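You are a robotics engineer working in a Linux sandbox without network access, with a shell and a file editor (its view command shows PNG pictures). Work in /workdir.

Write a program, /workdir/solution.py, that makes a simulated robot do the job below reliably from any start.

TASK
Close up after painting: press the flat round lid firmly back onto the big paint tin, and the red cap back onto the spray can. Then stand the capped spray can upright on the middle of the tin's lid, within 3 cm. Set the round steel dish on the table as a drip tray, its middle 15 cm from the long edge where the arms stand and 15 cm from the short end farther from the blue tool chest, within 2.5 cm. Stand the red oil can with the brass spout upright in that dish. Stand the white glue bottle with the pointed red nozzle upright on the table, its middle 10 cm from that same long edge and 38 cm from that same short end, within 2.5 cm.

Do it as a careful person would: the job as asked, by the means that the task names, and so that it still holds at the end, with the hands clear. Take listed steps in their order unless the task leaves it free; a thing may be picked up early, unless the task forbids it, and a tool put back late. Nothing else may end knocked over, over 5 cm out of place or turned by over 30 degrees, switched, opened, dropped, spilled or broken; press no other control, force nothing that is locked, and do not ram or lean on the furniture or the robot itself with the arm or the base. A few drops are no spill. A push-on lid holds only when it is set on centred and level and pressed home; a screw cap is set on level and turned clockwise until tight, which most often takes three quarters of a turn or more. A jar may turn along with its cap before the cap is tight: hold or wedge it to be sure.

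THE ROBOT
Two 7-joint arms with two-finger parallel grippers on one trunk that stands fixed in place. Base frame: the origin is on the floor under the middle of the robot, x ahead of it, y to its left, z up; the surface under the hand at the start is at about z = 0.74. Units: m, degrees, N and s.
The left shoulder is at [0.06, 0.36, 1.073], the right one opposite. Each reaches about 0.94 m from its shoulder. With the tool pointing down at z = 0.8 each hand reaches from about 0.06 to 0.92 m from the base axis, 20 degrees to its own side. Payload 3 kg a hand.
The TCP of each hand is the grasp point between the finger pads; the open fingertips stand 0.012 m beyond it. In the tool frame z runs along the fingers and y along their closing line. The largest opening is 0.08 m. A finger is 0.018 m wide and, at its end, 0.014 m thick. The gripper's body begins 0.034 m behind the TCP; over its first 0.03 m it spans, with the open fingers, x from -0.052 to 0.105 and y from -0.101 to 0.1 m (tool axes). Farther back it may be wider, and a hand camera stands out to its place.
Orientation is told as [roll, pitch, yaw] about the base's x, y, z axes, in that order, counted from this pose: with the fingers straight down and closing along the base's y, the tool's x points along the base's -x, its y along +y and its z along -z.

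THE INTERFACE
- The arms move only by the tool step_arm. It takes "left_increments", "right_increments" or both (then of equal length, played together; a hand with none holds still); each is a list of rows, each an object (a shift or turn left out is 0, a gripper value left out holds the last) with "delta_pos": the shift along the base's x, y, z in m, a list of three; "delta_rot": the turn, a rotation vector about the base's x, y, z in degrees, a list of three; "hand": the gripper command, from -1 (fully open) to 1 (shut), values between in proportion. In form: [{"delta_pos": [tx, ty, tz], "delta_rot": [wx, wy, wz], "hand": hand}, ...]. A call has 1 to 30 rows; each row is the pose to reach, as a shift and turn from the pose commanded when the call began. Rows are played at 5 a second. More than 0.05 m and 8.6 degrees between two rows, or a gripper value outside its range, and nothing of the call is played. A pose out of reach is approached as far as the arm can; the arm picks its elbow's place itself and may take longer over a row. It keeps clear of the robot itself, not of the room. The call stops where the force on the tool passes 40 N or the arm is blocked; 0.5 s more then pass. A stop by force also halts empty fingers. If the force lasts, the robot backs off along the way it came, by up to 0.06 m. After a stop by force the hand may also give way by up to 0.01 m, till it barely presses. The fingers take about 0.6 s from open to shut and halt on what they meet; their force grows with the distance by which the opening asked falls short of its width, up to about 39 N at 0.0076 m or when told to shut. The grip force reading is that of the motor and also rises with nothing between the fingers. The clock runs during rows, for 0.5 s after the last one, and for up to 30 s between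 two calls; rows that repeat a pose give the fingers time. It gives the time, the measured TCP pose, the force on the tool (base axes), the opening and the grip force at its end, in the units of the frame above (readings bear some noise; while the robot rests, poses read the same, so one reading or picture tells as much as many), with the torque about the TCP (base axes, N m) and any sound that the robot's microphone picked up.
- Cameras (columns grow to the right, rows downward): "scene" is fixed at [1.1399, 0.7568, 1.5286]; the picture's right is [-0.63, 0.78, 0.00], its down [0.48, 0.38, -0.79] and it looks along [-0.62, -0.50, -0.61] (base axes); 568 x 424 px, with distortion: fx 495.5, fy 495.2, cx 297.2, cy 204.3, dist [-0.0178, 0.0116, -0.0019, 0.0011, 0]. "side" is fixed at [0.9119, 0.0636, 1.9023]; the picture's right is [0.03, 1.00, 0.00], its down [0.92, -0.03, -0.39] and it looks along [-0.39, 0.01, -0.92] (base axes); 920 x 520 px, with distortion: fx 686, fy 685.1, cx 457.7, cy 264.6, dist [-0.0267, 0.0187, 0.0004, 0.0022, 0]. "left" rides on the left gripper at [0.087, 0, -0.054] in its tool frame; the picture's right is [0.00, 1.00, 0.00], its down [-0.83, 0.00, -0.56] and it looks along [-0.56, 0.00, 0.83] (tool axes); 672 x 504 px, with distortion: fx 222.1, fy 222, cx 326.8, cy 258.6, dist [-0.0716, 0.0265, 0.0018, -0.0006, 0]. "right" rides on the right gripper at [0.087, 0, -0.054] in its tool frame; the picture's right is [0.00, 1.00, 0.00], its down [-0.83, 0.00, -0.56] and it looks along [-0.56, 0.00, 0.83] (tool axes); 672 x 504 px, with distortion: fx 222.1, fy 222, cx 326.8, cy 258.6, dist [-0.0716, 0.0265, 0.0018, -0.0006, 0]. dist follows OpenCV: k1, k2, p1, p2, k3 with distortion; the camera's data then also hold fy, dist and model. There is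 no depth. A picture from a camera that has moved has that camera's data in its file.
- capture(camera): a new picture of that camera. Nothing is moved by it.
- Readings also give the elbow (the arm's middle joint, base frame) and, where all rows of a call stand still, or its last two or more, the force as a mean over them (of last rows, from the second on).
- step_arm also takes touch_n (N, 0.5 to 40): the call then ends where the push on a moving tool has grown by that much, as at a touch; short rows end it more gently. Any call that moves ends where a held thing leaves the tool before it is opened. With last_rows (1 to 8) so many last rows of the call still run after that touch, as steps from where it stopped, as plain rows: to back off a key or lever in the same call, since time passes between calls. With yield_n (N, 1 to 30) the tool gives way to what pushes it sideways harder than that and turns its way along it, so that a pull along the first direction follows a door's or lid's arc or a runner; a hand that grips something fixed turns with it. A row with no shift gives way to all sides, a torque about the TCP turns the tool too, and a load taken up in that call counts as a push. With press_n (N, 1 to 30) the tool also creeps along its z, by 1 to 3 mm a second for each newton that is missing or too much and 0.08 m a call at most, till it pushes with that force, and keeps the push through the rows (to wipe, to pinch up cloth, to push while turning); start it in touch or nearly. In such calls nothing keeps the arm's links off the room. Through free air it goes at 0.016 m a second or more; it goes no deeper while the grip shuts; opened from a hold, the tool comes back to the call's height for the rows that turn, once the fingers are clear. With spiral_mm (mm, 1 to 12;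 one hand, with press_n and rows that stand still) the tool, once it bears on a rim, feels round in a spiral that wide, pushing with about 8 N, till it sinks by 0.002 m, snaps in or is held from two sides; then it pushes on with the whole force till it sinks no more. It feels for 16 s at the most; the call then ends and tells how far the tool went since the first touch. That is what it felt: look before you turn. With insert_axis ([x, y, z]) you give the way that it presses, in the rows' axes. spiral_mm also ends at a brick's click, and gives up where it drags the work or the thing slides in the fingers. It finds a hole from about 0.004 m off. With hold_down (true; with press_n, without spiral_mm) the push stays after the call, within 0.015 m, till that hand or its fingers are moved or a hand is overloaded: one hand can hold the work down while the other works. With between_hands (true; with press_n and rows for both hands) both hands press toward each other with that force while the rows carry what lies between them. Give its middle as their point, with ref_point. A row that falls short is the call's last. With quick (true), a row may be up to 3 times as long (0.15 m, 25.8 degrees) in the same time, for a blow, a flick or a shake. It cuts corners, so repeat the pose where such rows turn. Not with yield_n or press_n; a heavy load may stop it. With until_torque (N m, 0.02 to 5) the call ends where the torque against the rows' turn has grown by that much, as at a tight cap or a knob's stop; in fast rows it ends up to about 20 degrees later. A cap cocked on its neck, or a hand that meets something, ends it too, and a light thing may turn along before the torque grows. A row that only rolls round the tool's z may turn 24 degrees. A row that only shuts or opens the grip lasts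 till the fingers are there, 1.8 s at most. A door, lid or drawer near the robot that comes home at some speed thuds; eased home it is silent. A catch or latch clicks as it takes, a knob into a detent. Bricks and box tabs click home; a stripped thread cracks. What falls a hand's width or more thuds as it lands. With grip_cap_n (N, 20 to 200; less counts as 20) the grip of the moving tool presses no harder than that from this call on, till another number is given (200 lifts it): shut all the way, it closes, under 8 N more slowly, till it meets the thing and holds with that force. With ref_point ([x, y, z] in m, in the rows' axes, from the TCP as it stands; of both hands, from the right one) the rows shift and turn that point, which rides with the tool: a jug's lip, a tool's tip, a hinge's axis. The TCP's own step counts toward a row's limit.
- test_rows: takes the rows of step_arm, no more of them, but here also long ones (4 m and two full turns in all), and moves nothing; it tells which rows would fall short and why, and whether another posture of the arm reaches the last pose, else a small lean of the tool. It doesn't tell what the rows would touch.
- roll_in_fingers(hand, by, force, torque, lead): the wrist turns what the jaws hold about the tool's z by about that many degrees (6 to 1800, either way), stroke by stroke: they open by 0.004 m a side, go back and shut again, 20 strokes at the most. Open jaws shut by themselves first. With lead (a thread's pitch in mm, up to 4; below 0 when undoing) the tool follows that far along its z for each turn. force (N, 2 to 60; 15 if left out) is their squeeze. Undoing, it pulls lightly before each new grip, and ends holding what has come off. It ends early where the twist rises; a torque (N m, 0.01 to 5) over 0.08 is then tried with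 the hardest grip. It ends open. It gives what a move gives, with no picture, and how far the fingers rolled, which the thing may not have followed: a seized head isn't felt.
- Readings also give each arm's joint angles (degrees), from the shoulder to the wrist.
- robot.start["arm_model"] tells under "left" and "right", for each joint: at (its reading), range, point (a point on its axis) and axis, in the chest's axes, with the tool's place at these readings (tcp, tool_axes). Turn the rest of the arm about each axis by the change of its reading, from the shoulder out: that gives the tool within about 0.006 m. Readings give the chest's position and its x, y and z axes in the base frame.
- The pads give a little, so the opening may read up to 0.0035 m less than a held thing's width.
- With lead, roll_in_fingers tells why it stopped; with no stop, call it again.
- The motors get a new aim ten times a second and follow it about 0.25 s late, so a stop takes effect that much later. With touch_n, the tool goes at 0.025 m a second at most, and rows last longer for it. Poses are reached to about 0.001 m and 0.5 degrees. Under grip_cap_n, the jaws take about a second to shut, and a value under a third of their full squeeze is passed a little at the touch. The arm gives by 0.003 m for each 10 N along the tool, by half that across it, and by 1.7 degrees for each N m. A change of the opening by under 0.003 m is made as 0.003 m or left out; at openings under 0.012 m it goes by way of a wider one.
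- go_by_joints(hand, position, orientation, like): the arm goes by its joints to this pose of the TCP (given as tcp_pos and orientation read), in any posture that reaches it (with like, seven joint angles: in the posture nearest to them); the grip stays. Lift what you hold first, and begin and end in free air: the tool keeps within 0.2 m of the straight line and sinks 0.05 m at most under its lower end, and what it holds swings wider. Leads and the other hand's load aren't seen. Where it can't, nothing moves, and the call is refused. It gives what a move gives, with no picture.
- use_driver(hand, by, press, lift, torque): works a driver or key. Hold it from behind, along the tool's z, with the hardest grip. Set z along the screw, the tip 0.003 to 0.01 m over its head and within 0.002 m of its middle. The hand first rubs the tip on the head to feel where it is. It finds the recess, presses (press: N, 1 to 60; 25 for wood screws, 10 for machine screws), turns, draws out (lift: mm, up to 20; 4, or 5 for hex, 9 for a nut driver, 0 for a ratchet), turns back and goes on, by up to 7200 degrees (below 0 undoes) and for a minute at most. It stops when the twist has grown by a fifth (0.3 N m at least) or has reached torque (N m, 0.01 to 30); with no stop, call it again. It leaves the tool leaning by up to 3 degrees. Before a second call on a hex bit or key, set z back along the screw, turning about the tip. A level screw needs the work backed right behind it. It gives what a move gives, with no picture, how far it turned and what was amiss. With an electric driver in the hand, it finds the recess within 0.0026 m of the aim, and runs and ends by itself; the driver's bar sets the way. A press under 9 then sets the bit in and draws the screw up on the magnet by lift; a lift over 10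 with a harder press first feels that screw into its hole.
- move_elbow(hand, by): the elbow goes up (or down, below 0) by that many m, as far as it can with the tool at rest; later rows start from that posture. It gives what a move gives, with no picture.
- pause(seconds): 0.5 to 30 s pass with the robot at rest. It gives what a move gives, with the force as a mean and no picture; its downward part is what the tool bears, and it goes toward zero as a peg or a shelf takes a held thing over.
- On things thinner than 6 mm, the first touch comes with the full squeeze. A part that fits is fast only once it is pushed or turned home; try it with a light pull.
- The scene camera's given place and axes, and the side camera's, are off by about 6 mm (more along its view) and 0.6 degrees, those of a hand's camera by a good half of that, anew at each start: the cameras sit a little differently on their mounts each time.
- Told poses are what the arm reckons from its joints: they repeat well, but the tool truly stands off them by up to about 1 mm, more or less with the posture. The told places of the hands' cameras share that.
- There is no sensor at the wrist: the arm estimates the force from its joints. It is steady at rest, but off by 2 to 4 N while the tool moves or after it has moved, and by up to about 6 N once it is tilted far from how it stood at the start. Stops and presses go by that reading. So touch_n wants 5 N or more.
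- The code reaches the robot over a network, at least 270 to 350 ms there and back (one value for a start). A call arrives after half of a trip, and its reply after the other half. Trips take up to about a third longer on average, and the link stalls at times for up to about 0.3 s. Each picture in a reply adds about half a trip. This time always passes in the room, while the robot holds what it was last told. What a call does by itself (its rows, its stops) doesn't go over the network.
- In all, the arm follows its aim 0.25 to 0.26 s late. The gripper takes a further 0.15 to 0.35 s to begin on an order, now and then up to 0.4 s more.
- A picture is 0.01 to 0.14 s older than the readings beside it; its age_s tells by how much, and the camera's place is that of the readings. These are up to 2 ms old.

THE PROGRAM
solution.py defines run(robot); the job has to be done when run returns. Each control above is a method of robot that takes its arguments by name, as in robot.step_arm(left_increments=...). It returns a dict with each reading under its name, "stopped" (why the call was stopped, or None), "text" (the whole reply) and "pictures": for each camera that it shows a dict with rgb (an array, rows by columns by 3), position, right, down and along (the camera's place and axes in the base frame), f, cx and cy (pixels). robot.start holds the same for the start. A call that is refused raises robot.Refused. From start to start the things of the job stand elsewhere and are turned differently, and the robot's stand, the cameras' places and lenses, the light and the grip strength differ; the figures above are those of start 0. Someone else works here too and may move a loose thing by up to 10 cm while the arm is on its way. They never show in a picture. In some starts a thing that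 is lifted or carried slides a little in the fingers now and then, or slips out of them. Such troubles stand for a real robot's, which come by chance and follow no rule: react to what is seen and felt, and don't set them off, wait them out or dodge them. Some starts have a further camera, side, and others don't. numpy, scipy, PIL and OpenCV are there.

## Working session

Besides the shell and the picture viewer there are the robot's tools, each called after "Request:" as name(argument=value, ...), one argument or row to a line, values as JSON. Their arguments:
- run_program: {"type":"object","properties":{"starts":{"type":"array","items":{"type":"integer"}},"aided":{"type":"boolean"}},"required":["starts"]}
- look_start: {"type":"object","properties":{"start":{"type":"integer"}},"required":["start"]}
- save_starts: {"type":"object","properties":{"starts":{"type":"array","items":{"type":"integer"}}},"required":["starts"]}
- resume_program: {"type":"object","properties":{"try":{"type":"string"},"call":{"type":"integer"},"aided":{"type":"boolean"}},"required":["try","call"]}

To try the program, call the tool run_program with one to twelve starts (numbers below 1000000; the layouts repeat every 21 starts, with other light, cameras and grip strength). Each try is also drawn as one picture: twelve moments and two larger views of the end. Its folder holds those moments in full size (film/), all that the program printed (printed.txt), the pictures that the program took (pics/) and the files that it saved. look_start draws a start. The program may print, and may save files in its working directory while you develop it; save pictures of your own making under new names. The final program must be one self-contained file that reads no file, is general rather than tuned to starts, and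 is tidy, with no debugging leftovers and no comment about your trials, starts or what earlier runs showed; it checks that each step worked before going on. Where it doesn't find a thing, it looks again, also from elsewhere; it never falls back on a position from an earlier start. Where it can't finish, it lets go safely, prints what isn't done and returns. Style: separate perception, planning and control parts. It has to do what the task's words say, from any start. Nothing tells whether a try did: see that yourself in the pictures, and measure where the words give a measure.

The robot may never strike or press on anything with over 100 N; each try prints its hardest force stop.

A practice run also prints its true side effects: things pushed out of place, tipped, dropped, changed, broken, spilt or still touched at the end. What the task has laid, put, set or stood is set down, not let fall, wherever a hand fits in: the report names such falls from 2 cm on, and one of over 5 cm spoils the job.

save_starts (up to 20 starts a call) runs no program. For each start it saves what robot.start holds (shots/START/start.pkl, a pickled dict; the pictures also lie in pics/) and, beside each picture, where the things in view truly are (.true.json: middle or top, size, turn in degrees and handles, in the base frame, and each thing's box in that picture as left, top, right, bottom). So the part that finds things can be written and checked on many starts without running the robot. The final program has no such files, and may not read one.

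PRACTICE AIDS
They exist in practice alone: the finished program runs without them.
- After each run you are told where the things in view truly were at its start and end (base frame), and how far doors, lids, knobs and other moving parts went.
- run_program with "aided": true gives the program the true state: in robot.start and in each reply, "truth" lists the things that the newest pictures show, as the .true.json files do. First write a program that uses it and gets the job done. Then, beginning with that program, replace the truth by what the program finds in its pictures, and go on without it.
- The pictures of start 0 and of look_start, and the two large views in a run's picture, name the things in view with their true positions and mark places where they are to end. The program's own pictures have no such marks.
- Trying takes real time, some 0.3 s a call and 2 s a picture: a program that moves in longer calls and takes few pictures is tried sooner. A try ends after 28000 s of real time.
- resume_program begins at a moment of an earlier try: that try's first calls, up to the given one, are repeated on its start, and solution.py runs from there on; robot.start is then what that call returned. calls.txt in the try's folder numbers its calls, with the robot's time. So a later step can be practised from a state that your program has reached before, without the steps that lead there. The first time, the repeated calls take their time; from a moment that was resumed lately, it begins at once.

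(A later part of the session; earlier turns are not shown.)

```bash
cd /workdir/dev; ls; wc -l src/*; cat src/a_shapes.py
```

```text
cs.py
ds.py
e1.py
e2.py
e3.py
e4.py
e5.py
fake.py
kin0.py
last.sh
lg.py
lib0.py
mk_aided.sh
mont.py
moved.py
prof.py
prof2.py
pv.py
say.txt
src
t1.py
t2.py
truth.py
v
vw.py
  148 src/a_shapes.py
  177 src/aided_job.py
  322 src/b_see.py
  349 src/c_plan.py
  169 src/d_control.py
 1165 total
"""Close up after painting.

The file has five parts: the shapes of the things, perception, planning, control, and the job
that ties them together. Lengths are in metres and angles in degrees, in the robot's base frame.

A tool pose is six numbers: x, y, z, a lean (rotation vector about x and y) away from pointing
straight down, and a yaw that follows the lean. A thing that is carried with a constant lean
therefore stays upright.
"""
import functools
import itertools
from dataclasses import dataclass, field, replace

import cv2
import numpy as np
from scipy import ndimage
from scipy.optimize import least_squares
from scipy.spatial.transform import Rotation

# ======================================================================================
# Shapes
# ======================================================================================

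TABLE_Z = 0.74
UP = np.array([0.0, 0.0, 1.0])
TOOL_DOWN = np.diag([-1.0, 1.0, -1.0])
HANDS = ("left", "right")
FINGERTIP = 0.012
FULL_GAP = 0.08

TIN_RADIUS, TIN_HEIGHT = 0.074, 0.157
LID_RADIUS, LID_HEIGHT = 0.0735, 0.0035
CAP_RADIUS, CAP_HEIGHT = 0.033, 0.051
CAN_RADIUS, CAN_SHOULDER = 0.033, 0.148
DISH_RADIUS, DISH_HEIGHT, DISH_FLOOR = 0.075, 0.042, 0.014

# Each thing as a stack of drums on its axis: (radius, from height, to height).
DRUMS = {
    "tin": [(TIN_RADIUS, 0.0, TIN_HEIGHT)],
    "lid": [(LID_RADIUS, 0.0, LID_HEIGHT)],
    "closed tin": [(TIN_RADIUS, 0.0, TIN_HEIGHT + LID_HEIGHT)],
    "cap": [(CAP_RADIUS, 0.0, CAP_HEIGHT)],
    "can": [(CAN_RADIUS, 0.0, 0.155), (0.017, 0.155, 0.179)],
    "capped can": [(CAN_RADIUS, 0.0, CAN_SHOULDER + CAP_HEIGHT)],
    "dish": [(DISH_RADIUS, 0.0, DISH_HEIGHT)],
    "oil": [(0.039, 0.0, 0.075), (0.03, 0.075, 0.09), (0.02, 0.09, 0.113)],
    "glue": [(0.033, 0.0, 0.11), (0.024, 0.11, 0.125), (0.0145, 0.125, 0.15), (0.006, 0.15, 0.175)],
}
# The oil can's thin parts, as (distance toward the spout's tip, height).
SPOUT = np.array([(0, 0.13), (0.006, 0.143), (0.019, 0.159), (0.04, 0.174), (0.075, 0.183), (0.115, 0.182)])
HANDLE = np.array([(-0.019, 0.104), (-0.055, 0.1), (-0.063, 0.088), (-0.063, 0.028), (-0.039, 0.016)])
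LEVER = np.array([(0, 0.122), (-0.03, 0.128), (-0.062, 0.115)])


class Trouble(Exception):
    """A step did not go as planned; the message says what was seen or felt."""


def unit(vector):
    return vector / np.maximum(np.linalg.norm(vector, axis=-1, keepdims=True), 1e-12)


def heading(degrees):
    """The level unit vector at this angle from the base's x."""
    angle = np.radians(degrees)
    return np.stack([np.cos(angle), np.sin(angle), np.zeros_like(angle)], axis=-1)


def bearing(vector):
    return np.degrees(np.arctan2(vector[..., 1], vector[..., 0]))


def level_distance(a, b):
    return np.linalg.norm(a[..., :2] - b[..., :2], axis=-1)


def turned(rotation_vector):
    return Rotation.from_rotvec(rotation_vector, degrees=True).as_matrix()


def tool_axes(pose):
    """The tool's axes, as columns, for one pose or for rows of poses."""
    angles = np.asarray(pose, float)[..., 3:]
    return turned(angles * UP) @ turned(angles * (1 - UP)) @ TOOL_DOWN


def shifted(pose, shift):
    return pose + np.r_[shift, 0.0, 0.0, 0.0]


def at_height(place, z):
    place = np.array(place, float)
    place[..., 2] = z
    return place


@dataclass(frozen=True, eq=False)
class Thing:
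    """Where a thing is: the middle of its foot, and its axes (x toward a spout, z along its axis)."""
    name: str
    foot: np.ndarray
    axes: np.ndarray = field(default_factory=lambda: np.eye(3))

    @property
    def axis(self):
        return self.axes[:, 2]

    @property
    def tilt(self):
        return float(np.degrees(np.arccos(np.clip(self.axes[2, 2], -1, 1))))

    def point(self, ahead, height):
        return self.foot + np.multiply.outer(ahead, self.axes[:, 0]) + np.multiply.outer(height, self.axis)

    def rods(self):
        """The thing as cylinders: (one end, the other end, radius)."""
        rods = [(self.point(0, low), self.point(0, high), radius) for radius, low, high in DRUMS[self.name]]
        if self.name == "oil":
            for line, radius in ((SPOUT, 0.005), (HANDLE, 0.007), (LEVER, 0.007)):
                ends = self.point(*line.T)
                rods += [(a, b, radius) for a, b in zip(ends, ends[1:])]
        return rods

    def relative_to(self, pose):
        """The thing in the frame of a tool at this pose."""
        axes = tool_axes(pose)
        return Thing(self.name, (self.foot - pose[:3]) @ axes, axes.T @ self.axes)

    def carried_to(self, pose):
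        """The inverse of relative_to."""
        axes = tool_axes(pose)
        return Thing(self.name, pose[:3] + axes @ self.foot, axes @ self.axes)


@dataclass(frozen=True, eq=False)
class Table:
    """The corner that the task measures from, and the ways in from the long edge and the short end."""
    corner: np.ndarray
    inward: np.ndarray
    along: np.ndarray

    def place(self, from_edge, from_end):
        return self.corner + np.multiply.outer(from_edge, self.inward) + np.multiply.outer(from_end, self.along)

    def measure(self, points):
        return (points - self.corner) @ self.inward, (points - self.corner) @ self.along
```

```bash
cd /workdir/dev; cat src/b_see.py
```

```text
# ======================================================================================
# Perception
# ======================================================================================

TINTS = ("red", "sage", "green", "brass")

# What each thing looks like: profiles turned about its axis, from the foot up and round the top.
# A row is (radius, height, colour of the band up to the next row), in mm. Colours outside TINTS
# say only where there is an edge. Each profile comes with the share to which it is flattened.
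TIN_WALL = [(73.5, 3, "label"), (73.5, 125, "?"), (73.5, 139, "green"), (73.7, 151.5, "steel"), (74.3, 155.5, "steel")]
CAN_WALL = [(0, 2, "steel"), (32, 2, "label"), (32, 120, "?"), (32, 131, "red"), (32, 143, "steel")]
PROFILES = {
    "tin": [(1, TIN_WALL + [(67.7, 155, "steel"), (69, 134, "sage"), (0, 134, "")])],
    "lid": [(1, [(72.5, 1, "steel"), (72, 3, "steel"), (22.5, 2, "sage"), (0, 2, "")])],
    "closed tin": [(1, TIN_WALL + [(72, 160.5, "steel"), (22.5, 159.5, "sage"), (0, 159.5, "")])],
    "cap": [(1, [(0, 0, "red"), (32.3, 0, "red"), (32, 47.5, "red"), (29.2, 51, "red"), (0, 51, "")])],
    "can": [(1, CAN_WALL + [(31.7, 147, "steel"), (23, 161, "steel"), (15, 166, "steel"), (7.5, 166, "steel"),
                            (7.5, 178.5, "steel"), (0, 178.5, "")])],
    "capped can": [(1, CAN_WALL[:4] + [(32.3, 148, "red"), (32, 195.5, "red"), (29.2, 199, "red"), (0, 199, "")])],
    "dish": [(1, [(62.5, 6, "steel"), (73.5, 38, "steel"), (75, 41, "steel"), (72, 41, "steel"),
                  (63, 11, "floor"), (0, 11, "")])],
    "oil": [(1, [(0, 1, "red"), (38.3, 1, "red"), (38.3, 68, "red"), (19, 98, "brass"), (20, 99, "brass"),
                 (19.5, 110, "brass"), (8.5, 114, "brass"), (8, 130, "")])],
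    "glue": [(0.64, [(33.3, 2.5, "white"), (33.5, 13, "label"), (33.7, 84, "white"), (34, 95, "white"), (17.5, 125, "?"), (14, 130, "")]),
             (1, [(14.3, 133, "red"), (14, 148.5, "red"), (7, 150, "red"), (3, 175, "")])],
}
SPOUT_RADIUS = 0.004
TINT_AXES = np.array([(2, -1, -1), (-5, 9, -4), (-4, 7, -3), (2, 1, -3)])
TINT_WEIGHT = {"tin": 1, "lid": 6, "closed tin": 4, "cap": 1, "can": 3, "capped can": 2, "dish": 1, "oil": 1, "glue": 4}

# How far a fit may shift (x, y, z) and turn (radians about x, y, z) what it fits.
STANDING = np.array([0.02, 0.02, 1e-6, 1e-6, 1e-6, 0.3])
LOOSE = np.array([0.02, 0.02, 0.02, 0.2, 0.2, 0.2])
MOUNT_PLAY = np.array([0.003, 0.003, 0.004, 0.006, 0.006, 0.006])


def ramp(value, low, high):
    return np.clip((value - low) / (high - low), 0, 1)


def sample(image, pixels):
    """The image's values at these (column, row) places, interpolated."""
    flat = pixels.reshape(-1, 2).astype(np.float32)
    padded = np.resize(flat, (len(flat) // 1024 + 1, 1024, 2))
    values = cv2.remap(image, padded, None, cv2.INTER_LINEAR, borderMode=cv2.BORDER_REPLICATE)
    return values.reshape(-1, *image.shape[2:])[:len(flat)].reshape(pixels.shape[:-1] + image.shape[2:])


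def white_of(rgb):
    """The colour of the lit table: the lightest and coolest of the smooth, nearly grey areas."""
    small = cv2.resize(rgb, None, fx=0.25, fy=0.25, interpolation=cv2.INTER_AREA).astype(np.float32)
    level = small.max(2)
    rough = cv2.morphologyEx(level, cv2.MORPH_GRADIENT, np.ones((3, 3)))
    plain = (rough < 0.1 * level + 4) & (level < 252) & (small.min(2) > 0.8 * level)
    greys = small[plain] if plain.any() else small.reshape(-1, 3)
    coolness = greys[:, 2] - 0.5 * greys[:, 0]
    return np.median(greys[coolness >= np.percentile(coolness, 80)], axis=0)


@dataclass(eq=False)
class Camera:
    """What is learnt about a camera: its whites, and its shift and turn (radians) on its mount."""
    whites: list = field(default_factory=list)
    offset: np.ndarray = field(default_factory=lambda: np.zeros(6))


class View:
    """One picture: its geometry, its colours, the directions of its edges and what the robot hides."""

    def __init__(self, picture, camera, on_hand, robot_balls):
        self.camera, self.on_hand = camera, on_hand
        self.told_eye = np.array(picture["position"])
        self.told_axes = Rotation.from_matrix([picture[key] for key in ("right", "down", "along")]).as_matrix()
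        self.focal = np.array([picture["f"], picture.get("fy", picture["f"])])
        self.centre = np.array([picture["cx"], picture["cy"]])
        self.distortion = picture.get("dist", [0.0] * 5)
        self.colours = cv2.GaussianBlur(picture["rgb"] / np.median(camera.whites, axis=0), (0, 0), 0.7)
        self.colours = self.colours.astype(np.float32)
        self.tints = self.find_tints()
        self.grain = self.find_grain()
        self.clear = self.find_clear(robot_balls)

    def find_tints(self):
        red, green, blue = cv2.split(cv2.GaussianBlur(self.colours, (0, 0), 0.7))
        level = np.maximum(np.maximum(red, green), blue) + 0.05
        warm, yellow = (red - green) / level, (green - blue) / level
        return np.dstack([
            ramp(warm, 0.2, 0.45) * ramp(yellow, 0.2, 0.1),
            ramp(warm, -0.02, -0.07) * ramp(yellow, 0.03, 0.08) * ramp(warm, -0.28, -0.18) * ramp(level, 0.25, 0.4),
            ramp(warm, -0.05, -0.15) * ramp(yellow, 0.05, 0.15),
            ramp(yellow, 0.15, 0.24) * ramp(warm, 0.05, 0.12) * ramp(warm, 0.42, 0.3)])

    def find_grain(self):
        """The edges' direction as a doubled angle, with a length near 1 on a clean edge."""
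        across, down = (cv2.Sobel(self.colours, cv2.CV_32F, *order, scale=1 / 8) for order in ((1, 0), (0, 1)))
        xx, xy, yy = (cv2.GaussianBlur((a * b).sum(2), (0, 0), 1.5)
                      for a, b in ((across, across), (across, down), (down, down)))
        return np.dstack([xx - yy, 2 * xy]) / (xx + yy + 1e-3)[..., None]

    def find_clear(self, robot_balls):
        clear = np.zeros(self.colours.shape[:2], np.float32)
        palm_row = int(self.centre[1] + 0.74 * self.focal[1]) if self.on_hand else -3
        clear[3:palm_row, 3:-3] = 1
        pixels, depths = self.project(robot_balls[:, :3])
        for pixel, depth, ball in zip(pixels, depths, robot_balls):
            if depth > 1.5 * ball[3] and pixel[0] > -1e3:
                radius = self.focal[0] * ball[3] * np.linalg.norm(ball[:3] - self.eye) / depth ** 2
                cv2.circle(clear, tuple(map(int, pixel)), int(radius) + 4, 0, cv2.FILLED)
        return clear

    @property
    def eye(self):
        return self.told_eye + self.camera.offset[:3] @ self.told_axes

    def project(self, points):
        """Pixels and depths; what lies behind the camera or far outside its view lands far off."""
        axes = Rotation.from_rotvec(-self.camera.offset[3:]).as_matrix() @ self.told_axes
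        local = (points - self.eye) @ axes.T
        depth = np.maximum(local[..., 2], 1e-3)
        x, y = local[..., 0] / depth, local[..., 1] / depth
        k1, k2, p1, p2, k3 = self.distortion
        r2 = x * x + y * y
        scale = 1 + r2 * (k1 + r2 * (k2 + r2 * k3)) + 2 * (p1 * y + p2 * x)
        pixels = np.stack([x * scale + p2 * r2, y * scale + p1 * r2], axis=-1) * self.focal + self.centre
        pixels[r2 > 5] = -1e4
        return pixels, depth

    def trace(self, points, tangents):
        """For points on edges: pixels, the edges' outward normals, pixels per metre, and which are in view."""
        pixels, depth = self.project(points)
        run = unit(self.project(points + 1e-3 * tangents)[0] - pixels)
        return pixels, run[..., ::-1] * [-1, 1], self.focal[0] / depth, sample(self.clear, pixels) > 0.99

    def edge_evidence(self, pixels, normals, reach, tints):
        """From -1 to 1: how much these look like edges, with the given tint (-1: any) on the inner side."""
        step = normals * reach[..., None]
        change = sample(self.tints, pixels - step) - sample(self.tints, pixels + step)
        tinted = np.take_along_axis(change, np.maximum(tints, 0)[..., None], axis=-1)[..., 0]
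        grain, x, y = sample(self.grain, pixels), normals[..., 0], normals[..., 1]
        return np.where(tints >= 0, tinted, grain[..., 0] * (x * x - y * y) + grain[..., 1] * 2 * x * y)


def band_edges(rows, index, eyes, spacing):
    """The two sides and the two rims of one band of a profile: (points, tangents, seen) for each."""
    def facing(band, rays):
        (r0, z0), (r1, z1) = rows[band][:2], rows[band + 1][:2]
        return (z1 - z0) * ((eyes * rays).sum(-1) - r0) > (r1 - r0) * (eyes[..., 2] - z0)

    (r0, z0, colour), (r1, z1, _) = rows[index:index + 2]
    if z1 - z0 > 0.004:
        count = int(np.ceil(np.hypot(r1 - r0, z1 - z0) / spacing))
        shares = ((np.arange(count) + 0.5) / count)[:, None]
        cosine = (r0 + (r1 - r0) / (z1 - z0) * (eyes[..., 2] - z0)) / (np.hypot(eyes[..., 0], eyes[..., 1]) + 1e-9)
        for side in (1, -1):
            rays = heading(bearing(eyes) + side * np.degrees(np.arccos(np.clip(cosine, -1, 1))))
            slope = (r1 - r0) * rays + (z1 - z0) * UP
            yield r0 * rays + z0 * UP + shares * slope, side * unit(slope), np.abs(cosine) < 0.95
    for radius, z, neighbour, side in ((r0, z0, index - 1, 1), (r1, z1, index + 1, -1)):
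        if radius > 0.005:
            count = max(6, int(2 * np.pi * radius / spacing))
            rays = heading(np.arange(count) * 360 / count)[None]
            seen = facing(index, rays)
            if 0 <= neighbour < len(rows) - 1:
                other = rows[neighbour][2]
                if other == colour or "?" in (colour, other) or (colour not in TINTS and (other in TINTS or side < 0)):
                    seen &= ~facing(neighbour, rays)
            yield radius * rays + z * UP, side * np.cross(UP, rays), seen


def outline(name, eyes, spacing):
    """A thing's edges in its own frame, seen from each of the eyes: points, tangents, tints and which show."""
    pieces = []
    eyes = eyes[:, None]
    for flatness, profile in PROFILES[name]:
        rows, squash = [(r / 1000, z / 1000, colour) for r, z, colour in profile], np.array([1, flatness, 1])
        rim_radius, rim_height, _ = max(reversed(rows), key=lambda row: row[1])
        for index, (_, z, colour) in enumerate(rows[:-1]):
            for points, tangents, seen in band_edges(rows, index, eyes / squash, spacing):
                if max(row[1] for row in rows[:index + 1]) == rim_height:
                    share = (rim_height - points[..., 2:]) / np.maximum(eyes[..., 2:] - points[..., 2:], 1e-6)
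                    seen = seen & (level_distance(points, share * (points - eyes)) < rim_radius + 0.001 + (share[..., 0] == 0))
                pieces.append((points * squash, tangents * squash, colour, seen))
    if name == "oil":
        line = spread_line(np.c_[SPOUT[:, 0], 0 * SPOUT[:, 0], SPOUT[:, 1]], spacing)
        middles, runs = (line[1:] + line[:-1]) / 2, unit(np.diff(line, axis=0))
        aside = unit(np.cross(runs, eyes - middles))
        pieces += [(middles + side * SPOUT_RADIUS * aside, side * runs, "brass", True) for side in (1, -1)]
    columns = [[], [], [], []]
    for points, tangents, colour, seen in pieces:
        shape = (len(eyes), points.shape[-2])
        tint = TINTS.index(colour) if colour in TINTS else -1
        for column, value, tail in zip(columns, (points, tangents, tint, seen), ((3,), (3,), (), ())):
            column.append(np.broadcast_to(value, shape + tail))
    return [np.concatenate(column, axis=1) for column in columns]


def spread_line(line, spacing):
    lengths = np.r_[0, np.cumsum(np.linalg.norm(np.diff(line, axis=0), axis=1))]
    stations = np.linspace(0, lengths[-1], 2 + int(lengths[-1] / spacing))
    return np.stack([np.interp(stations, lengths, column) for column in line.T], axis=1)


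def likeness(views, name, feet, axes, spacing=0.016, reach=0.005):
    """For each pose of a thing (feet, axes): how well the views show it there, from about 0 to 1."""
    total, count = np.zeros(len(feet)), np.zeros(len(feet))
    for view in views:
        points, tangents, tints, seen = outline(name, np.einsum("hi,hij->hj", view.eye - feet, axes), spacing)
        pose = np.nonzero(seen)[0]
        points, tangents = ((part @ axes.transpose(0, 2, 1))[seen] for part in (points, tangents))
        pixels, normals, scale, in_view = view.trace(points + feet[pose], tangents)
        evidence = view.edge_evidence(pixels, normals, np.maximum(reach * scale, 2), tints[seen])
        weights = np.where(tints[seen] >= 0, TINT_WEIGHT[name], 1)
        total += np.bincount(pose, weights * in_view * evidence, len(feet))
        count += np.bincount(pose, weights * (0.85 * in_view + 0.15), len(feet))
    return total / np.maximum(count, 1)


def hidden(points, eye, things):
    """Which of the points lie behind one of the things, seen from the eye."""
    stops = np.arange(0.002, min(0.4, np.linalg.norm(points - eye, axis=1).min()), 0.008)
    rays = points[:, None] + unit(eye - points)[:, None] * stops[:, None]
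    behind = np.zeros(len(points), bool)
    for thing in things:
        if np.linalg.norm(rays - thing.point(0, 0.1), axis=-1).min() < 0.16:
            for rod in thing.rods():
                behind |= (rod_distance(rays, *rod) < 0.001).any(1)
    return behind


@dataclass(frozen=True, eq=False)
class Edges:
    """Edges found in a view: the thing's own points, the pixels they were seen at, normals and weights."""
    view: View
    name: str
    points: np.ndarray
    pixels: np.ndarray
    normals: np.ndarray
    weights: np.ndarray


def find_edges(view, thing, others, slack):
    """Slide the thing's outline over the picture by up to slack, then snap each point to its edge."""
    points, tangents, tints, seen = (part[0] for part in outline(thing.name, ((view.eye - thing.foot) @ thing.axes)[None], 0.004))
    placed = thing.foot + points @ thing.axes.T
    pixels, normals, scale, in_view = view.trace(placed, tangents @ thing.axes.T)
    seen = seen & in_view
    if seen.any():
        seen[seen] = ~hidden(placed[seen], view.eye, others)
    if seen.sum() < 12:
        return None
    points, pixels, normals, tints, scale = points[seen], pixels[seen], normals[seen], tints[seen], np.median(scale[seen])
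    slide, snap = int(2 * slack * scale), int(2 * max(2.0, (0.001 + 0.3 * slack) * scale))
    middle = slide + snap + 4
    lines = pixels[:, None] + normals[:, None] * np.arange(-middle, middle + 1)[:, None] / 2
    strength = edge_strength(view, lines, tints)
    shifts = np.mgrid[-slide:slide + 1, -slide:slide + 1].reshape(2, -1).T[::1 + 2 * (slide > 12)]
    shifts = shifts[np.linalg.norm(shifts, axis=1) <= slide]
    stations = middle + np.rint(normals @ shifts.T).astype(int)
    support = np.take_along_axis(ndimage.gaussian_filter1d(strength, snap / 2, axis=1), stations, axis=1).sum(0)
    away = (np.arange(2 * middle + 1) - stations[:, np.argmax(support), None]) / snap
    peaks = np.where((strength >= ndimage.maximum_filter1d(strength, 3, axis=1)) & (np.abs(away) <= 1), strength, 0)
    best, rank = np.argmax(peaks * (1 - 0.5 * away ** 2), axis=1), np.arange(len(points))
    before, weights, after = strength[rank, best - 1], peaks[rank, best], strength[rank, best + 1]
    fine = np.clip(0.5 * (after - before) / np.maximum(2 * weights - before - after, 1e-6), -0.5, 0.5)
    return Edges(view, thing.name, points, pixels + normals * (best + fine - middle)[:, None] / 2, normals,
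                 weights * np.where(tints >= 0, TINT_WEIGHT[thing.name], 1))


def edge_strength(view, lines, tints):
    """Along lines of half-pixel steps that run outward across edges: how much each step is that edge."""
    def slope(values, blur):
        return ndimage.gaussian_filter1d(values, blur, axis=1, order=1, mode="nearest")

    colours = sample(view.colours, lines)
    contrast = np.tanh(np.linalg.norm(slope(colours, 1), axis=2) / 0.03)
    tint = sample(view.tints, lines)[np.arange(len(lines)), :, np.maximum(tints, 0)]
    chroma = np.einsum("ksc,kc->ks", colours, TINT_AXES[np.maximum(tints, 0)])
    fading = np.tanh(-slope(chroma, 1.5) / 0.2) * ramp(-slope(tint, 4), 0.01, 0.05)
    return np.where(tints[:, None] >= 0, 2 * np.maximum(fading, 0), 0.5 * contrast)


def adjust(found, things, freedoms, cameras=()):
    """Move the things, and the cameras on their mounts, so that the outlines meet the edges found."""
    columns = {key: slice(6 * rank, 6 * rank + 6) for rank, key in enumerate((*freedoms, *cameras))}
    rates, misses, weights = [], [], []
    for edges in found:
        view, thing = edges.view, things[edges.name]
        arms = edges.points @ thing.axes.T
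        pixels = view.project(thing.foot + arms + 1e-4 * np.eye(4, 3, -1)[:, None])[0]
        pull = ((pixels[1:] - pixels[0]) * edges.normals).sum(2).T / 1e-4
        rate = np.zeros((len(arms), 6 * len(columns)))
        if edges.name in columns:
            rate[:, columns[edges.name]] = np.hstack([pull, np.cross(arms, pull)])
        if view.camera in columns:
            swing = np.cross(thing.foot + arms - view.eye, pull)
            rate[:, columns[view.camera]] = -np.hstack([pull @ view.told_axes.T, swing @ view.told_axes.T])
        rates.append(rate)
        misses.append(((edges.pixels - pixels[0]) * edges.normals).sum(1))
        weights.append(edges.weights * 40 / (40 + edges.weights.sum()))
    rates, misses, weights = np.vstack(rates), np.concatenate(misses), np.concatenate(weights)
    stiffness = np.concatenate([*freedoms.values(), *(MOUNT_PLAY for _ in cameras)]) ** -2.0
    bias = np.concatenate([np.zeros(6 * len(freedoms)), *(camera.offset for camera in cameras)])
    change = np.zeros(len(bias))
    for tolerance in (4, 2, 1, 0.7, 0.7):
        weighted = rates.T * weights / (1 + ((misses - rates @ change) / tolerance) ** 2)
        change = np.linalg.solve(weighted @ rates + np.diag(stiffness), weighted @ misses - stiffness * bias)
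    for camera in cameras:
        camera.offset = camera.offset + change[columns[camera]]
    for name in freedoms:
        shift, turn = change[columns[name]].reshape(2, 3)
        things[name] = Thing(name, things[name].foot + shift, turned(np.degrees(turn)) @ things[name].axes)


def fit(views, things, freedoms, cameras=(), slacks=(0.008, 0.003, 0.001), fixed=()):
    """Fit the things named in freedoms to the views; changes things in place."""
    for slack in slacks:
        found = [find_edges(view, things[name], [thing for thing in things.values() if thing.name != name],
                            slack * (1 if view.on_hand or not cameras else 3))
                 for view in views for name in (*freedoms, *fixed)]
        found = [edges for edges in found if edges is not None]
        if found:
            adjust(found, things, freedoms, cameras)
```

```bash
cd /workdir/dev; cat src/c_plan.py
```

```text
# ======================================================================================
# Planning
# ======================================================================================

STAND_LOW, STAND_HIGH = np.array([-0.3, -0.51, 0.0]), np.array([0.15, 0.51, 0.745])
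CLUTTER_HEIGHT = 0.045
MIN_ELBOW_BEND = 40.0
PINCH_DEPTH = 0.008
LID_OVERHANG = 0.045

# The gripper's body, cameras and wrist as balls in the tool frame: x, y, z, radius.
HAND_BALLS = np.array(
    [(0, y, -0.068, 0.032) for y in np.linspace(-0.072, 0.072, 7)]
    + [(x, y, -0.045, 0.011) for x in (-0.01, 0.01) for y in np.linspace(-0.091, 0.091, 11)]
    + [(0, y, -0.088, 0.016) for y in (-0.088, 0.088)]
    + [(-0.035, 0, -0.062, 0.026), (0.095, 0, -0.066, 0.028), (0.06, 0, -0.09, 0.018)]
    + [(0, 0, z, 0.048) for z in (-0.125, -0.165, -0.205, -0.24)])
# One finger, from its pad outward.
FINGER_BALLS = np.array([(0, 0.008, 0.004, 0.008), (0, 0.01, -0.01, 0.009), (0, 0.015, -0.024, 0.012)])


class Kinematics:
    """One arm's forward and inverse kinematics, for many poses at a time."""

    def __init__(self, start, hand):
        model = start["arm_model"][hand]
        chest, chest_axes = np.array(start["chest position"]), np.array(start["chest axes"])
        self.rest = np.radians(model["at"])
        self.low, self.high = np.radians(model["range"]).T
        self.points = chest + np.array(model["point"]) @ chest_axes
        self.axes = unit(np.array(model["axis"]) @ chest_axes)
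        self.tcp = chest + np.array(model["tcp"]) @ chest_axes
        self.tool = Rotation.from_matrix((np.array(model["tool_axes"]) @ chest_axes).T).as_matrix()
        self.shoulder = self.points[0]
        self.mirror = np.sign(self.axes[0, 2])

    def forward(self, joints):
        """The TCPs, the tools' axes, and a point on and the direction of each joint's axis."""
        turn, shift = np.tile(np.eye(3), (len(joints), 1, 1)), np.zeros((len(joints), 3))
        points, axes = [], []
        for point, axis, angle in zip(self.points, self.axes, (joints - self.rest).T):
            points.append(turn @ point + shift)
            axes.append(turn @ axis)
            turn = turn @ Rotation.from_rotvec(np.outer(angle, axis)).as_matrix()
            shift = points[-1] - turn @ point
        return turn @ self.tcp + shift, turn @ self.tool, np.stack(points, 1), np.stack(axes, 1)

    def solve(self, poses):
        """Elbow-up joint angles for the poses, and the degrees left to a limit (below 0: out of reach)."""
        wanted = tool_axes(poses)
        way = bearing(poses[:, :3] - 0.2 * wanted[:, :, 2] - self.shoulder)
        joints = np.tile([0.0, 20.0, 0.0, 110.0, 0.0, 50.0, 0.0], (len(poses), 1))
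        joints[:, 0], joints[:, 6] = self.mirror * way, self.mirror * (way - poses[:, 5])
        joints = np.radians(joints)
        for step in range(16):
            lean = min(1.0, step / 7)
            tcp, tool, points, axes = self.forward(joints)
            aim = tool_axes(poses * [1, 1, 1, lean, lean, 1])
            place = poses[:, :3] + 0.2 * (aim - wanted)[:, :, 2]
            twist = Rotation.from_matrix(aim @ tool.transpose(0, 2, 1)).as_rotvec()
            error = np.hstack([place - tcp, 0.3 * twist])
            rates = np.concatenate([np.cross(axes, tcp[:, None] - points), 0.3 * axes], axis=2)
            normal = rates.transpose(0, 2, 1) @ rates + 1e-4 * np.eye(6)
            change = (rates @ np.linalg.solve(normal, error[..., None]))[..., 0]
            joints += change / np.maximum(1, np.abs(change).max(1, keepdims=True) / 0.5)
        room = np.degrees(np.minimum(joints - self.low, self.high - joints).min(1)) - 4
        room = np.minimum(room, np.degrees(joints[:, 3]) - MIN_ELBOW_BEND)
        return joints, np.where(np.linalg.norm(error, axis=1) < 1e-3, room, -1.0)

    def forearm_balls(self, joints):
        _, _, points, axes = self.forward(joints)
        wrist, run, bulge = points[:, 5], points[:, 3] - points[:, 5], self.mirror * axes[:, 5]
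        balls = [(0, 0, 0.055), (0.5, 0.02, 0.055), (0.65, 0, 0.06), (0.8, 0, 0.06), (1, 0, 0.07),
                 (0, 0.08, 0.05), (0.15, 0.085, 0.04), (0.3, 0.07, 0.04)]
        centres = np.stack([wrist + share * run + out * bulge for share, out, _ in balls], axis=1)
        return centres, np.array([radius for _, _, radius in balls])

    def body_balls(self, joints, gap):
        """The whole arm as balls in the base frame, for one set of joint angles."""
        tcp, tool, points, _ = (part[0] for part in self.forward(joints[None]))
        hand = gripper_balls(gap)
        forearm, radii = self.forearm_balls(joints[None])
        upper_arm = np.vstack([np.linspace(points[3], points[1], 5), np.linspace(points[1], points[1] - 0.3 * UP, 4)])
        return np.vstack([np.c_[tcp + hand[:, :3] @ tool.T, hand[:, 3]], np.c_[forearm[0], radii],
                          np.c_[upper_arm, np.full(9, 0.075)]])


def gripper_balls(gap):
    finger = FINGER_BALLS + [0, gap / 2, 0, 0]
    return np.vstack([HAND_BALLS, finger, finger * [1, -1, 1, 1]])


def load_balls(load):
    """Small balls over the skin of the things in the hand (given in the tool frame)."""
    balls = [np.zeros((0, 4))]
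    for thing in load:
        for a, b, radius in thing.rods():
            stations = np.linspace(a, b, 2 + int(np.linalg.norm(b - a) / 0.025))
            if radius > 0.01:
                ring = heading(np.linspace(0, 360, int(radius / 0.004), endpoint=False)) @ thing.axes.T
                stations, radius = (stations[:, None] + radius * ring).reshape(-1, 3), 0.0
            balls.append(np.c_[stations, np.full(len(stations), radius)])
    return np.vstack(balls)


def outside_distance(*excesses):
    """Signed distance to a shape, from how far points lie beyond each of its square-set faces."""
    beyond = np.sqrt(sum(np.maximum(excess, 0) ** 2 for excess in excesses))
    return beyond + np.minimum(functools.reduce(np.maximum, excesses), 0)


def rod_distance(points, a, b, radius):
    offset = points - (a + b) / 2
    along = offset @ unit(b - a)
    across = np.sqrt(np.maximum(np.einsum("...i,...i", offset, offset) - along ** 2, 0))
    return outside_distance(across - radius, np.abs(along) - np.linalg.norm(b - a) / 2)


@dataclass(frozen=True, eq=False)
class Grip:
    """A way to hold a thing: the pose, the opening on the way in, the width held, and a cost."""
    pose: np.ndarray
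    opening: float
    width: float
    cost: float = 0.0


@dataclass(frozen=True, eq=False)
class Transfer:
    hand: str
    grip: Grip
    place: np.ndarray


YAWS = np.arange(-270.0, 271.0, 15.0)


def standing_grips(thing, capped):
    """The grips on a thing that stands upright."""
    if thing.name == "dish":
        return [Grip(np.r_[thing.point(0, 0.032) + 0.0695 * heading(yaw + 90 * side), -19 * side, lean, yaw],
                     0.036, 0.003, abs(lean) / 15)
                for yaw in YAWS for side in (1, -1) for lean in (0,)]
    if thing.name == "oil":
        spout = bearing(thing.axes[:, 0])
        return [Grip(np.r_[thing.point(0.019, 0.159), 0, lean * (-1) ** half_turns, spout + 180 * half_turns],
                     0.05, 0.0085, abs(lean + 5) / 30 + 0.2 * (half_turns % 2))
                for half_turns in range(-2, 3) for lean in (0, -15, -30)]
    if thing.name == "glue":
        return [Grip(np.r_[thing.point(0, 0.1405), 0, -lean, yaw], 0.07, 0.029, abs(lean - 40) / 30)
                for yaw in YAWS for lean in (38, 48, 60)]
    top = CAP_HEIGHT if thing.name == "cap" else CAN_SHOULDER + CAP_HEIGHT
    if thing.name == "can" and not capped:
        return [Grip(np.r_[thing.point(0, 0.141), 0, -lean, yaw], FULL_GAP, 0.065, lean / 30)
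                for yaw in YAWS for lean in (50, 60)]
    return [Grip(np.r_[thing.point(0, top - depth), 0, -lean, yaw], FULL_GAP, 0.065, lean / 15)
            for yaw in YAWS for lean, depth in ((0, 0.024), (12, 0.021), (24, 0.018), (36, 0.014))]


class Planner:
    """Chooses hands, grips and routes that the arms can reach and that keep clear of everything."""

    def __init__(self, start, world):
        self.arms = {hand: Kinematics(start, hand) for hand in HANDS}
        self.world = world

    def clearances(self, points, radii, ignore):
        """For rows of balls: the least clearance of each row to each obstacle."""
        distances = [np.min([rod_distance(points, *rod) for rod in thing.rods()], axis=0)
                     for name, thing in self.world.things.items() if name not in ignore]
        distances.append(outside_distance(*np.moveaxis(np.maximum(STAND_LOW - points, points - STAND_HIGH), -1, 0)))
        height = points[..., 2] - TABLE_Z
        if self.world.table is not None and "table" not in ignore:
            from_edge, from_end = self.world.table.measure(points)
            distances.append(outside_distance(-from_edge, -from_end, height))
        if "clutter" not in ignore:
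            distances.append(outside_distance(self.world.clutter_distance(points), height - CLUTTER_HEIGHT))
        return np.stack([(distance - radii).min(1) for distance in distances], axis=1)

    def hand_clearances(self, poses, gap, load, ignore):
        balls = np.vstack([gripper_balls(gap), load_balls(load)])
        points = poses[:, None, :3] + balls[:, :3] @ tool_axes(poses).transpose(0, 2, 1)
        return self.clearances(points, balls[:, 3], (*ignore, *(thing.name for thing in load)))

    def survey(self, hand, poses, gap, load=(), ignore=()):
        """For each pose: the joints' room, and the clearance to each obstacle (rows by obstacles)."""
        joints, room = self.arms[hand].solve(poses)
        forearm = self.clearances(*self.arms[hand].forearm_balls(joints), (*ignore, *(thing.name for thing in load)))
        return room, np.minimum(forearm, self.hand_clearances(poses, gap, load, ignore))

    def strain(self, hand, poses, gap, load=(), ignore=(), rises=(0.0, 0.04, 0.09)):
        """A cost for coming down to each pose from above; infinite where that can't be done."""
        cost = np.zeros(len(poses))
        for rise in rises:
            live = np.isfinite(cost)
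            if not live.any():
                break
            room, clearance = self.survey(hand, shifted(poses[live], rise * UP), gap, load, ignore)
            clearance = clearance.min(1)
            here = 3 * np.maximum(0, 1 - room / 25) ** 2 + 6 * np.maximum(0, 1 - clearance / 0.04) ** 2
            cost[live] = np.where((room > 0) & (clearance > 0.003), np.maximum(cost[live], here), np.inf)
        return cost

    def twist(self, hand, poses):
        """A small cost for turning the hand away from where the arm points."""
        return np.abs(poses[:, 5] - bearing(poses[:, :3] - self.arms[hand].shoulder)) / 200

    def best_pose(self, hand, poses, gap, costs=0.0, ignore=(), rises=(0.0, 0.04, 0.09)):
        poses = np.array(poses)
        cost = costs + self.strain(hand, poses, gap, ignore=ignore, rises=rises) + self.twist(hand, poses)
        if not np.isfinite(cost.min()):
            raise Trouble(f"the {hand} hand has no clear pose near {np.round(poses[0, :3], 2)}")
        return poses[np.argmin(cost)]

    def transfer(self, parts, grips, goal, support=(), hands=HANDS, shun=None):
        """The best hand, grip and end pose that stand the parts (the first one's foot) at goal."""
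        names = [part.name for part in parts]
        picks = np.array([grip.pose for grip in grips])
        best, best_cost = None, np.inf
        for hand in hands:
            costs = (self.strain(hand, picks, grips[0].opening, ignore=names + ["table"]) + self.twist(hand, picks)
                     + [grip.cost for grip in grips] + level_distance(goal, self.arms[hand].shoulder))
            for index in np.argsort(costs)[:60]:
                if costs[index] >= best_cost:
                    break
                grip = grips[index]
                load = [part.relative_to(grip.pose) for part in parts]
                turns = np.arange(-180.0, 181.0, 15.0)
                places = grip.pose + np.outer(turns, [0, 0, 0, 0, 0, 1])
                places[:, :3] = goal - tool_axes(places) @ load[0].foot
                cost = (costs[index] + np.abs(turns) / 200 + self.twist(hand, places)
                        + self.strain(hand, places, grip.opening, load, ("table", *support)))
                if shun is not None:
                    cost += np.maximum(0, tool_axes(places) @ load[0].axes[:, 0] @ unit(shun - goal) - 0.3) * 2
                if cost.min() < best_cost:
                    best, best_cost = Transfer(hand, grip, places[np.argmin(cost)]), cost.min()
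        if best is None:
            raise Trouble(f"no hand has a clear way to take the {names[0]} to {np.round(goal, 2)}")
        return best

    def route(self, hand, start, goal, gap, load=(), ignore=()):
        """Waypoints from start to goal: up, across (round things or over them) and straight down."""
        end_room, end_clearance = self.survey(hand, np.array([start, goal]), gap, load, ignore)

        def roomy(poses, clearance, margin):
            allowed = [clear - 0.003 + 0.3 * level_distance(poses, end)[:, None]
                       for end, clear in zip((start, goal), end_clearance)]
            return (clearance >= np.minimum(margin, np.minimum(*allowed))).all(1)

        def passable(poses, margin):
            room, clearance = self.survey(hand, poses, gap, load, ignore)
            return roomy(poses, clearance, margin) & (room > min(0, end_room[0] - 1e-3))

        span = goal - start
        across = np.r_[unit(np.cross(UP, span[:3] + [1e-6, 0, 0])), 0, 0, 0]
        vias = [[]] + [[start + np.r_[share * span[:3], turn * span[3:]] + aside * across]
                       for share in (0.25, 0.5, 0.75) for turn in (0, share, 1)
                       for aside in (0, 0.06, -0.06, 0.12, -0.12, 0.2, -0.2)]
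        rises = np.outer(np.arange(0, 0.45, 0.01), [0, 0, 1, 0, 0, 0])
        for margin in (0.025, 0.012):
            ceilings = [end[2] + rises[np.logical_and.accumulate(passable(end + rises, margin)), 2].max(initial=0)
                        for end in (start, goal)]
            options = []
            for z, via in itertools.product(min(start[2], goal[2]) + rises[::2, 2], vias):
                first, last = (at_height(end, np.clip(z, end[2], top)) for end, top in zip((start, goal), ceilings))
                path = np.array([start, first, *(at_height(pose, max(pose[2], z)) for pose in via), last, goal])
                length = np.linalg.norm(np.diff(path[:, :3], axis=0), axis=1).sum()
                if via or z < max(ceilings) + 0.02:
                    options.append((length + 0.1 * len(via) + (z if load else 0), path))
            options.sort(key=lambda option: option[0])
            for batch in (options[:4], options[4:40], options[40:]):
                paths = [path for _, path in batch]
                probes = np.array([spread(path[1:-1], np.array([4, 2, 6, 3, 5, 1, 7]) / 8) for path in paths])
                hopeful = np.arange(len(paths))
                for probe in range(7):
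                    if len(hopeful):
                        poses = probes[hopeful, probe]
                        hopeful = hopeful[roomy(poses, self.hand_clearances(poses, gap, load, ignore), margin)]
                for path in (paths[index] for index in hopeful[::1 + len(hopeful) // 80]):
                    count = 2 + int(path_length(path)[-1] / 0.012)
                    if passable(np.vstack([path, spread(path, np.linspace(0, 1, count))]), margin).all():
                        return path[1:]
        raise Trouble(f"the {hand} hand has no clear route to {np.round(goal[:3], 2)}")

    def lid_pinches(self, hand, middle):
        """Poses that pinch, from the side, the part of the lid that overhangs the long edge."""
        side = self.arms[hand].mirror
        ways = bearing(self.world.table.inward) + side * np.array([20.0, 27.0, 34.0])
        places = at_height(middle, TABLE_Z + LID_HEIGHT / 2) - (LID_RADIUS - PINCH_DEPTH) * heading(ways)
        return np.array([np.r_[place, 90 * side, 0, way - 90 * side] for place, way in zip(places, ways)])

    def lid_ledge(self, hand, lid):
        """The waypoints along which to slide the lid until it overhangs where the hand can pinch it."""
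        table = self.world.table
        from_edge, from_end = table.measure(lid.foot)
        best, best_cost = None, np.inf
        for slide in np.arange(-0.2, 0.45, 0.03):
            ledge = table.place(LID_RADIUS - LID_OVERHANG, from_end + slide)
            pinches = self.lid_pinches(hand, ledge)
            pinches[:, :3] -= 0.05 * tool_axes(pinches)[:, :, 2]
            reach = self.strain(hand, pinches, 0.03, ignore=("lid", "table"), rises=(0, 0.1, 0.2)).min()
            for turn_off in (None, 0.5, 0.0, 1.0):
                via = [] if turn_off is None else [table.place(0.05 if turn_off < 1 else from_edge, from_end + turn_off * slide)]
                path = np.array([lid.foot, *via, ledge])
                trail = np.vstack([np.linspace(a, b, 12) for a, b in zip(path, path[1:])])
                free = self.floor_room(trail, ("lid",)) - LID_RADIUS
                cost = reach + 3 * abs(slide) + 0.2 * len(via) + 300 * max(0, min(0.015, free[0]) - free.min())
                if cost < best_cost:
                    best, best_cost = path[1:], cost
        if best is None:
            raise Trouble("there is no place along the table's edge where the lid can be pinched")
        return best

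    def lid_laying(self, hand, lid_in_hand):
        """The pose that lays the pinched lid on the tin's rim, the lower finger just clear of the wall."""
        side, tin = self.arms[hand].mirror, self.world.things["tin"]
        ways = side * np.arange(-30.0, 121.0, 10.0)
        places = tin.point(0, TIN_HEIGHT + LID_HEIGHT / 2) - (TIN_RADIUS + FINGERTIP + 0.005) * heading(ways)
        poses = np.array([np.r_[place, 90 * side, 0, way - 90 * side] for place, way in zip(places, ways)])
        backed = np.c_[places - 0.04 * heading(ways), poses[:, 3:]]
        cost = (self.strain(hand, poses, 0.03, [lid_in_hand], ("tin", "clutter"), rises=(0, 0.04))
                + self.strain(hand, backed, 0.03, ignore=("tin", "lid", "clutter")) + np.abs(side * ways - 45) / 60)
        if not np.isfinite(cost.min()):
            raise Trouble("the hand has no room to lay the lid on the tin")
        return poses[np.argmin(cost)]

    def floor_room(self, places, ignore):
        """How far places on the table are from whatever else stands there."""
        room = [self.world.clutter_distance(places)]
        for name, thing in self.world.things.items():
            if name not in ignore:
                room += [level_distance(places, point) - radius
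                         for a, b, radius in thing.rods() for point in np.linspace(a, b, 4)]
        return np.min(room, axis=0)


def path_length(path):
    """The running length of a path of poses; a turn counts as the sweep of a point far out on the hand."""
    steps = np.diff(path, axis=0)
    sizes = np.maximum(np.linalg.norm(steps[:, :3], axis=1), np.linalg.norm(steps[:, 3:], axis=1) * 0.0058)
    return np.r_[0, np.cumsum(sizes + 1e-9)]


def spread(path, shares):
    """The poses at these shares of a path's length."""
    lengths = path_length(path)
    return np.stack([np.interp(shares * lengths[-1], lengths, column) for column in np.transpose(path)], axis=1)
```

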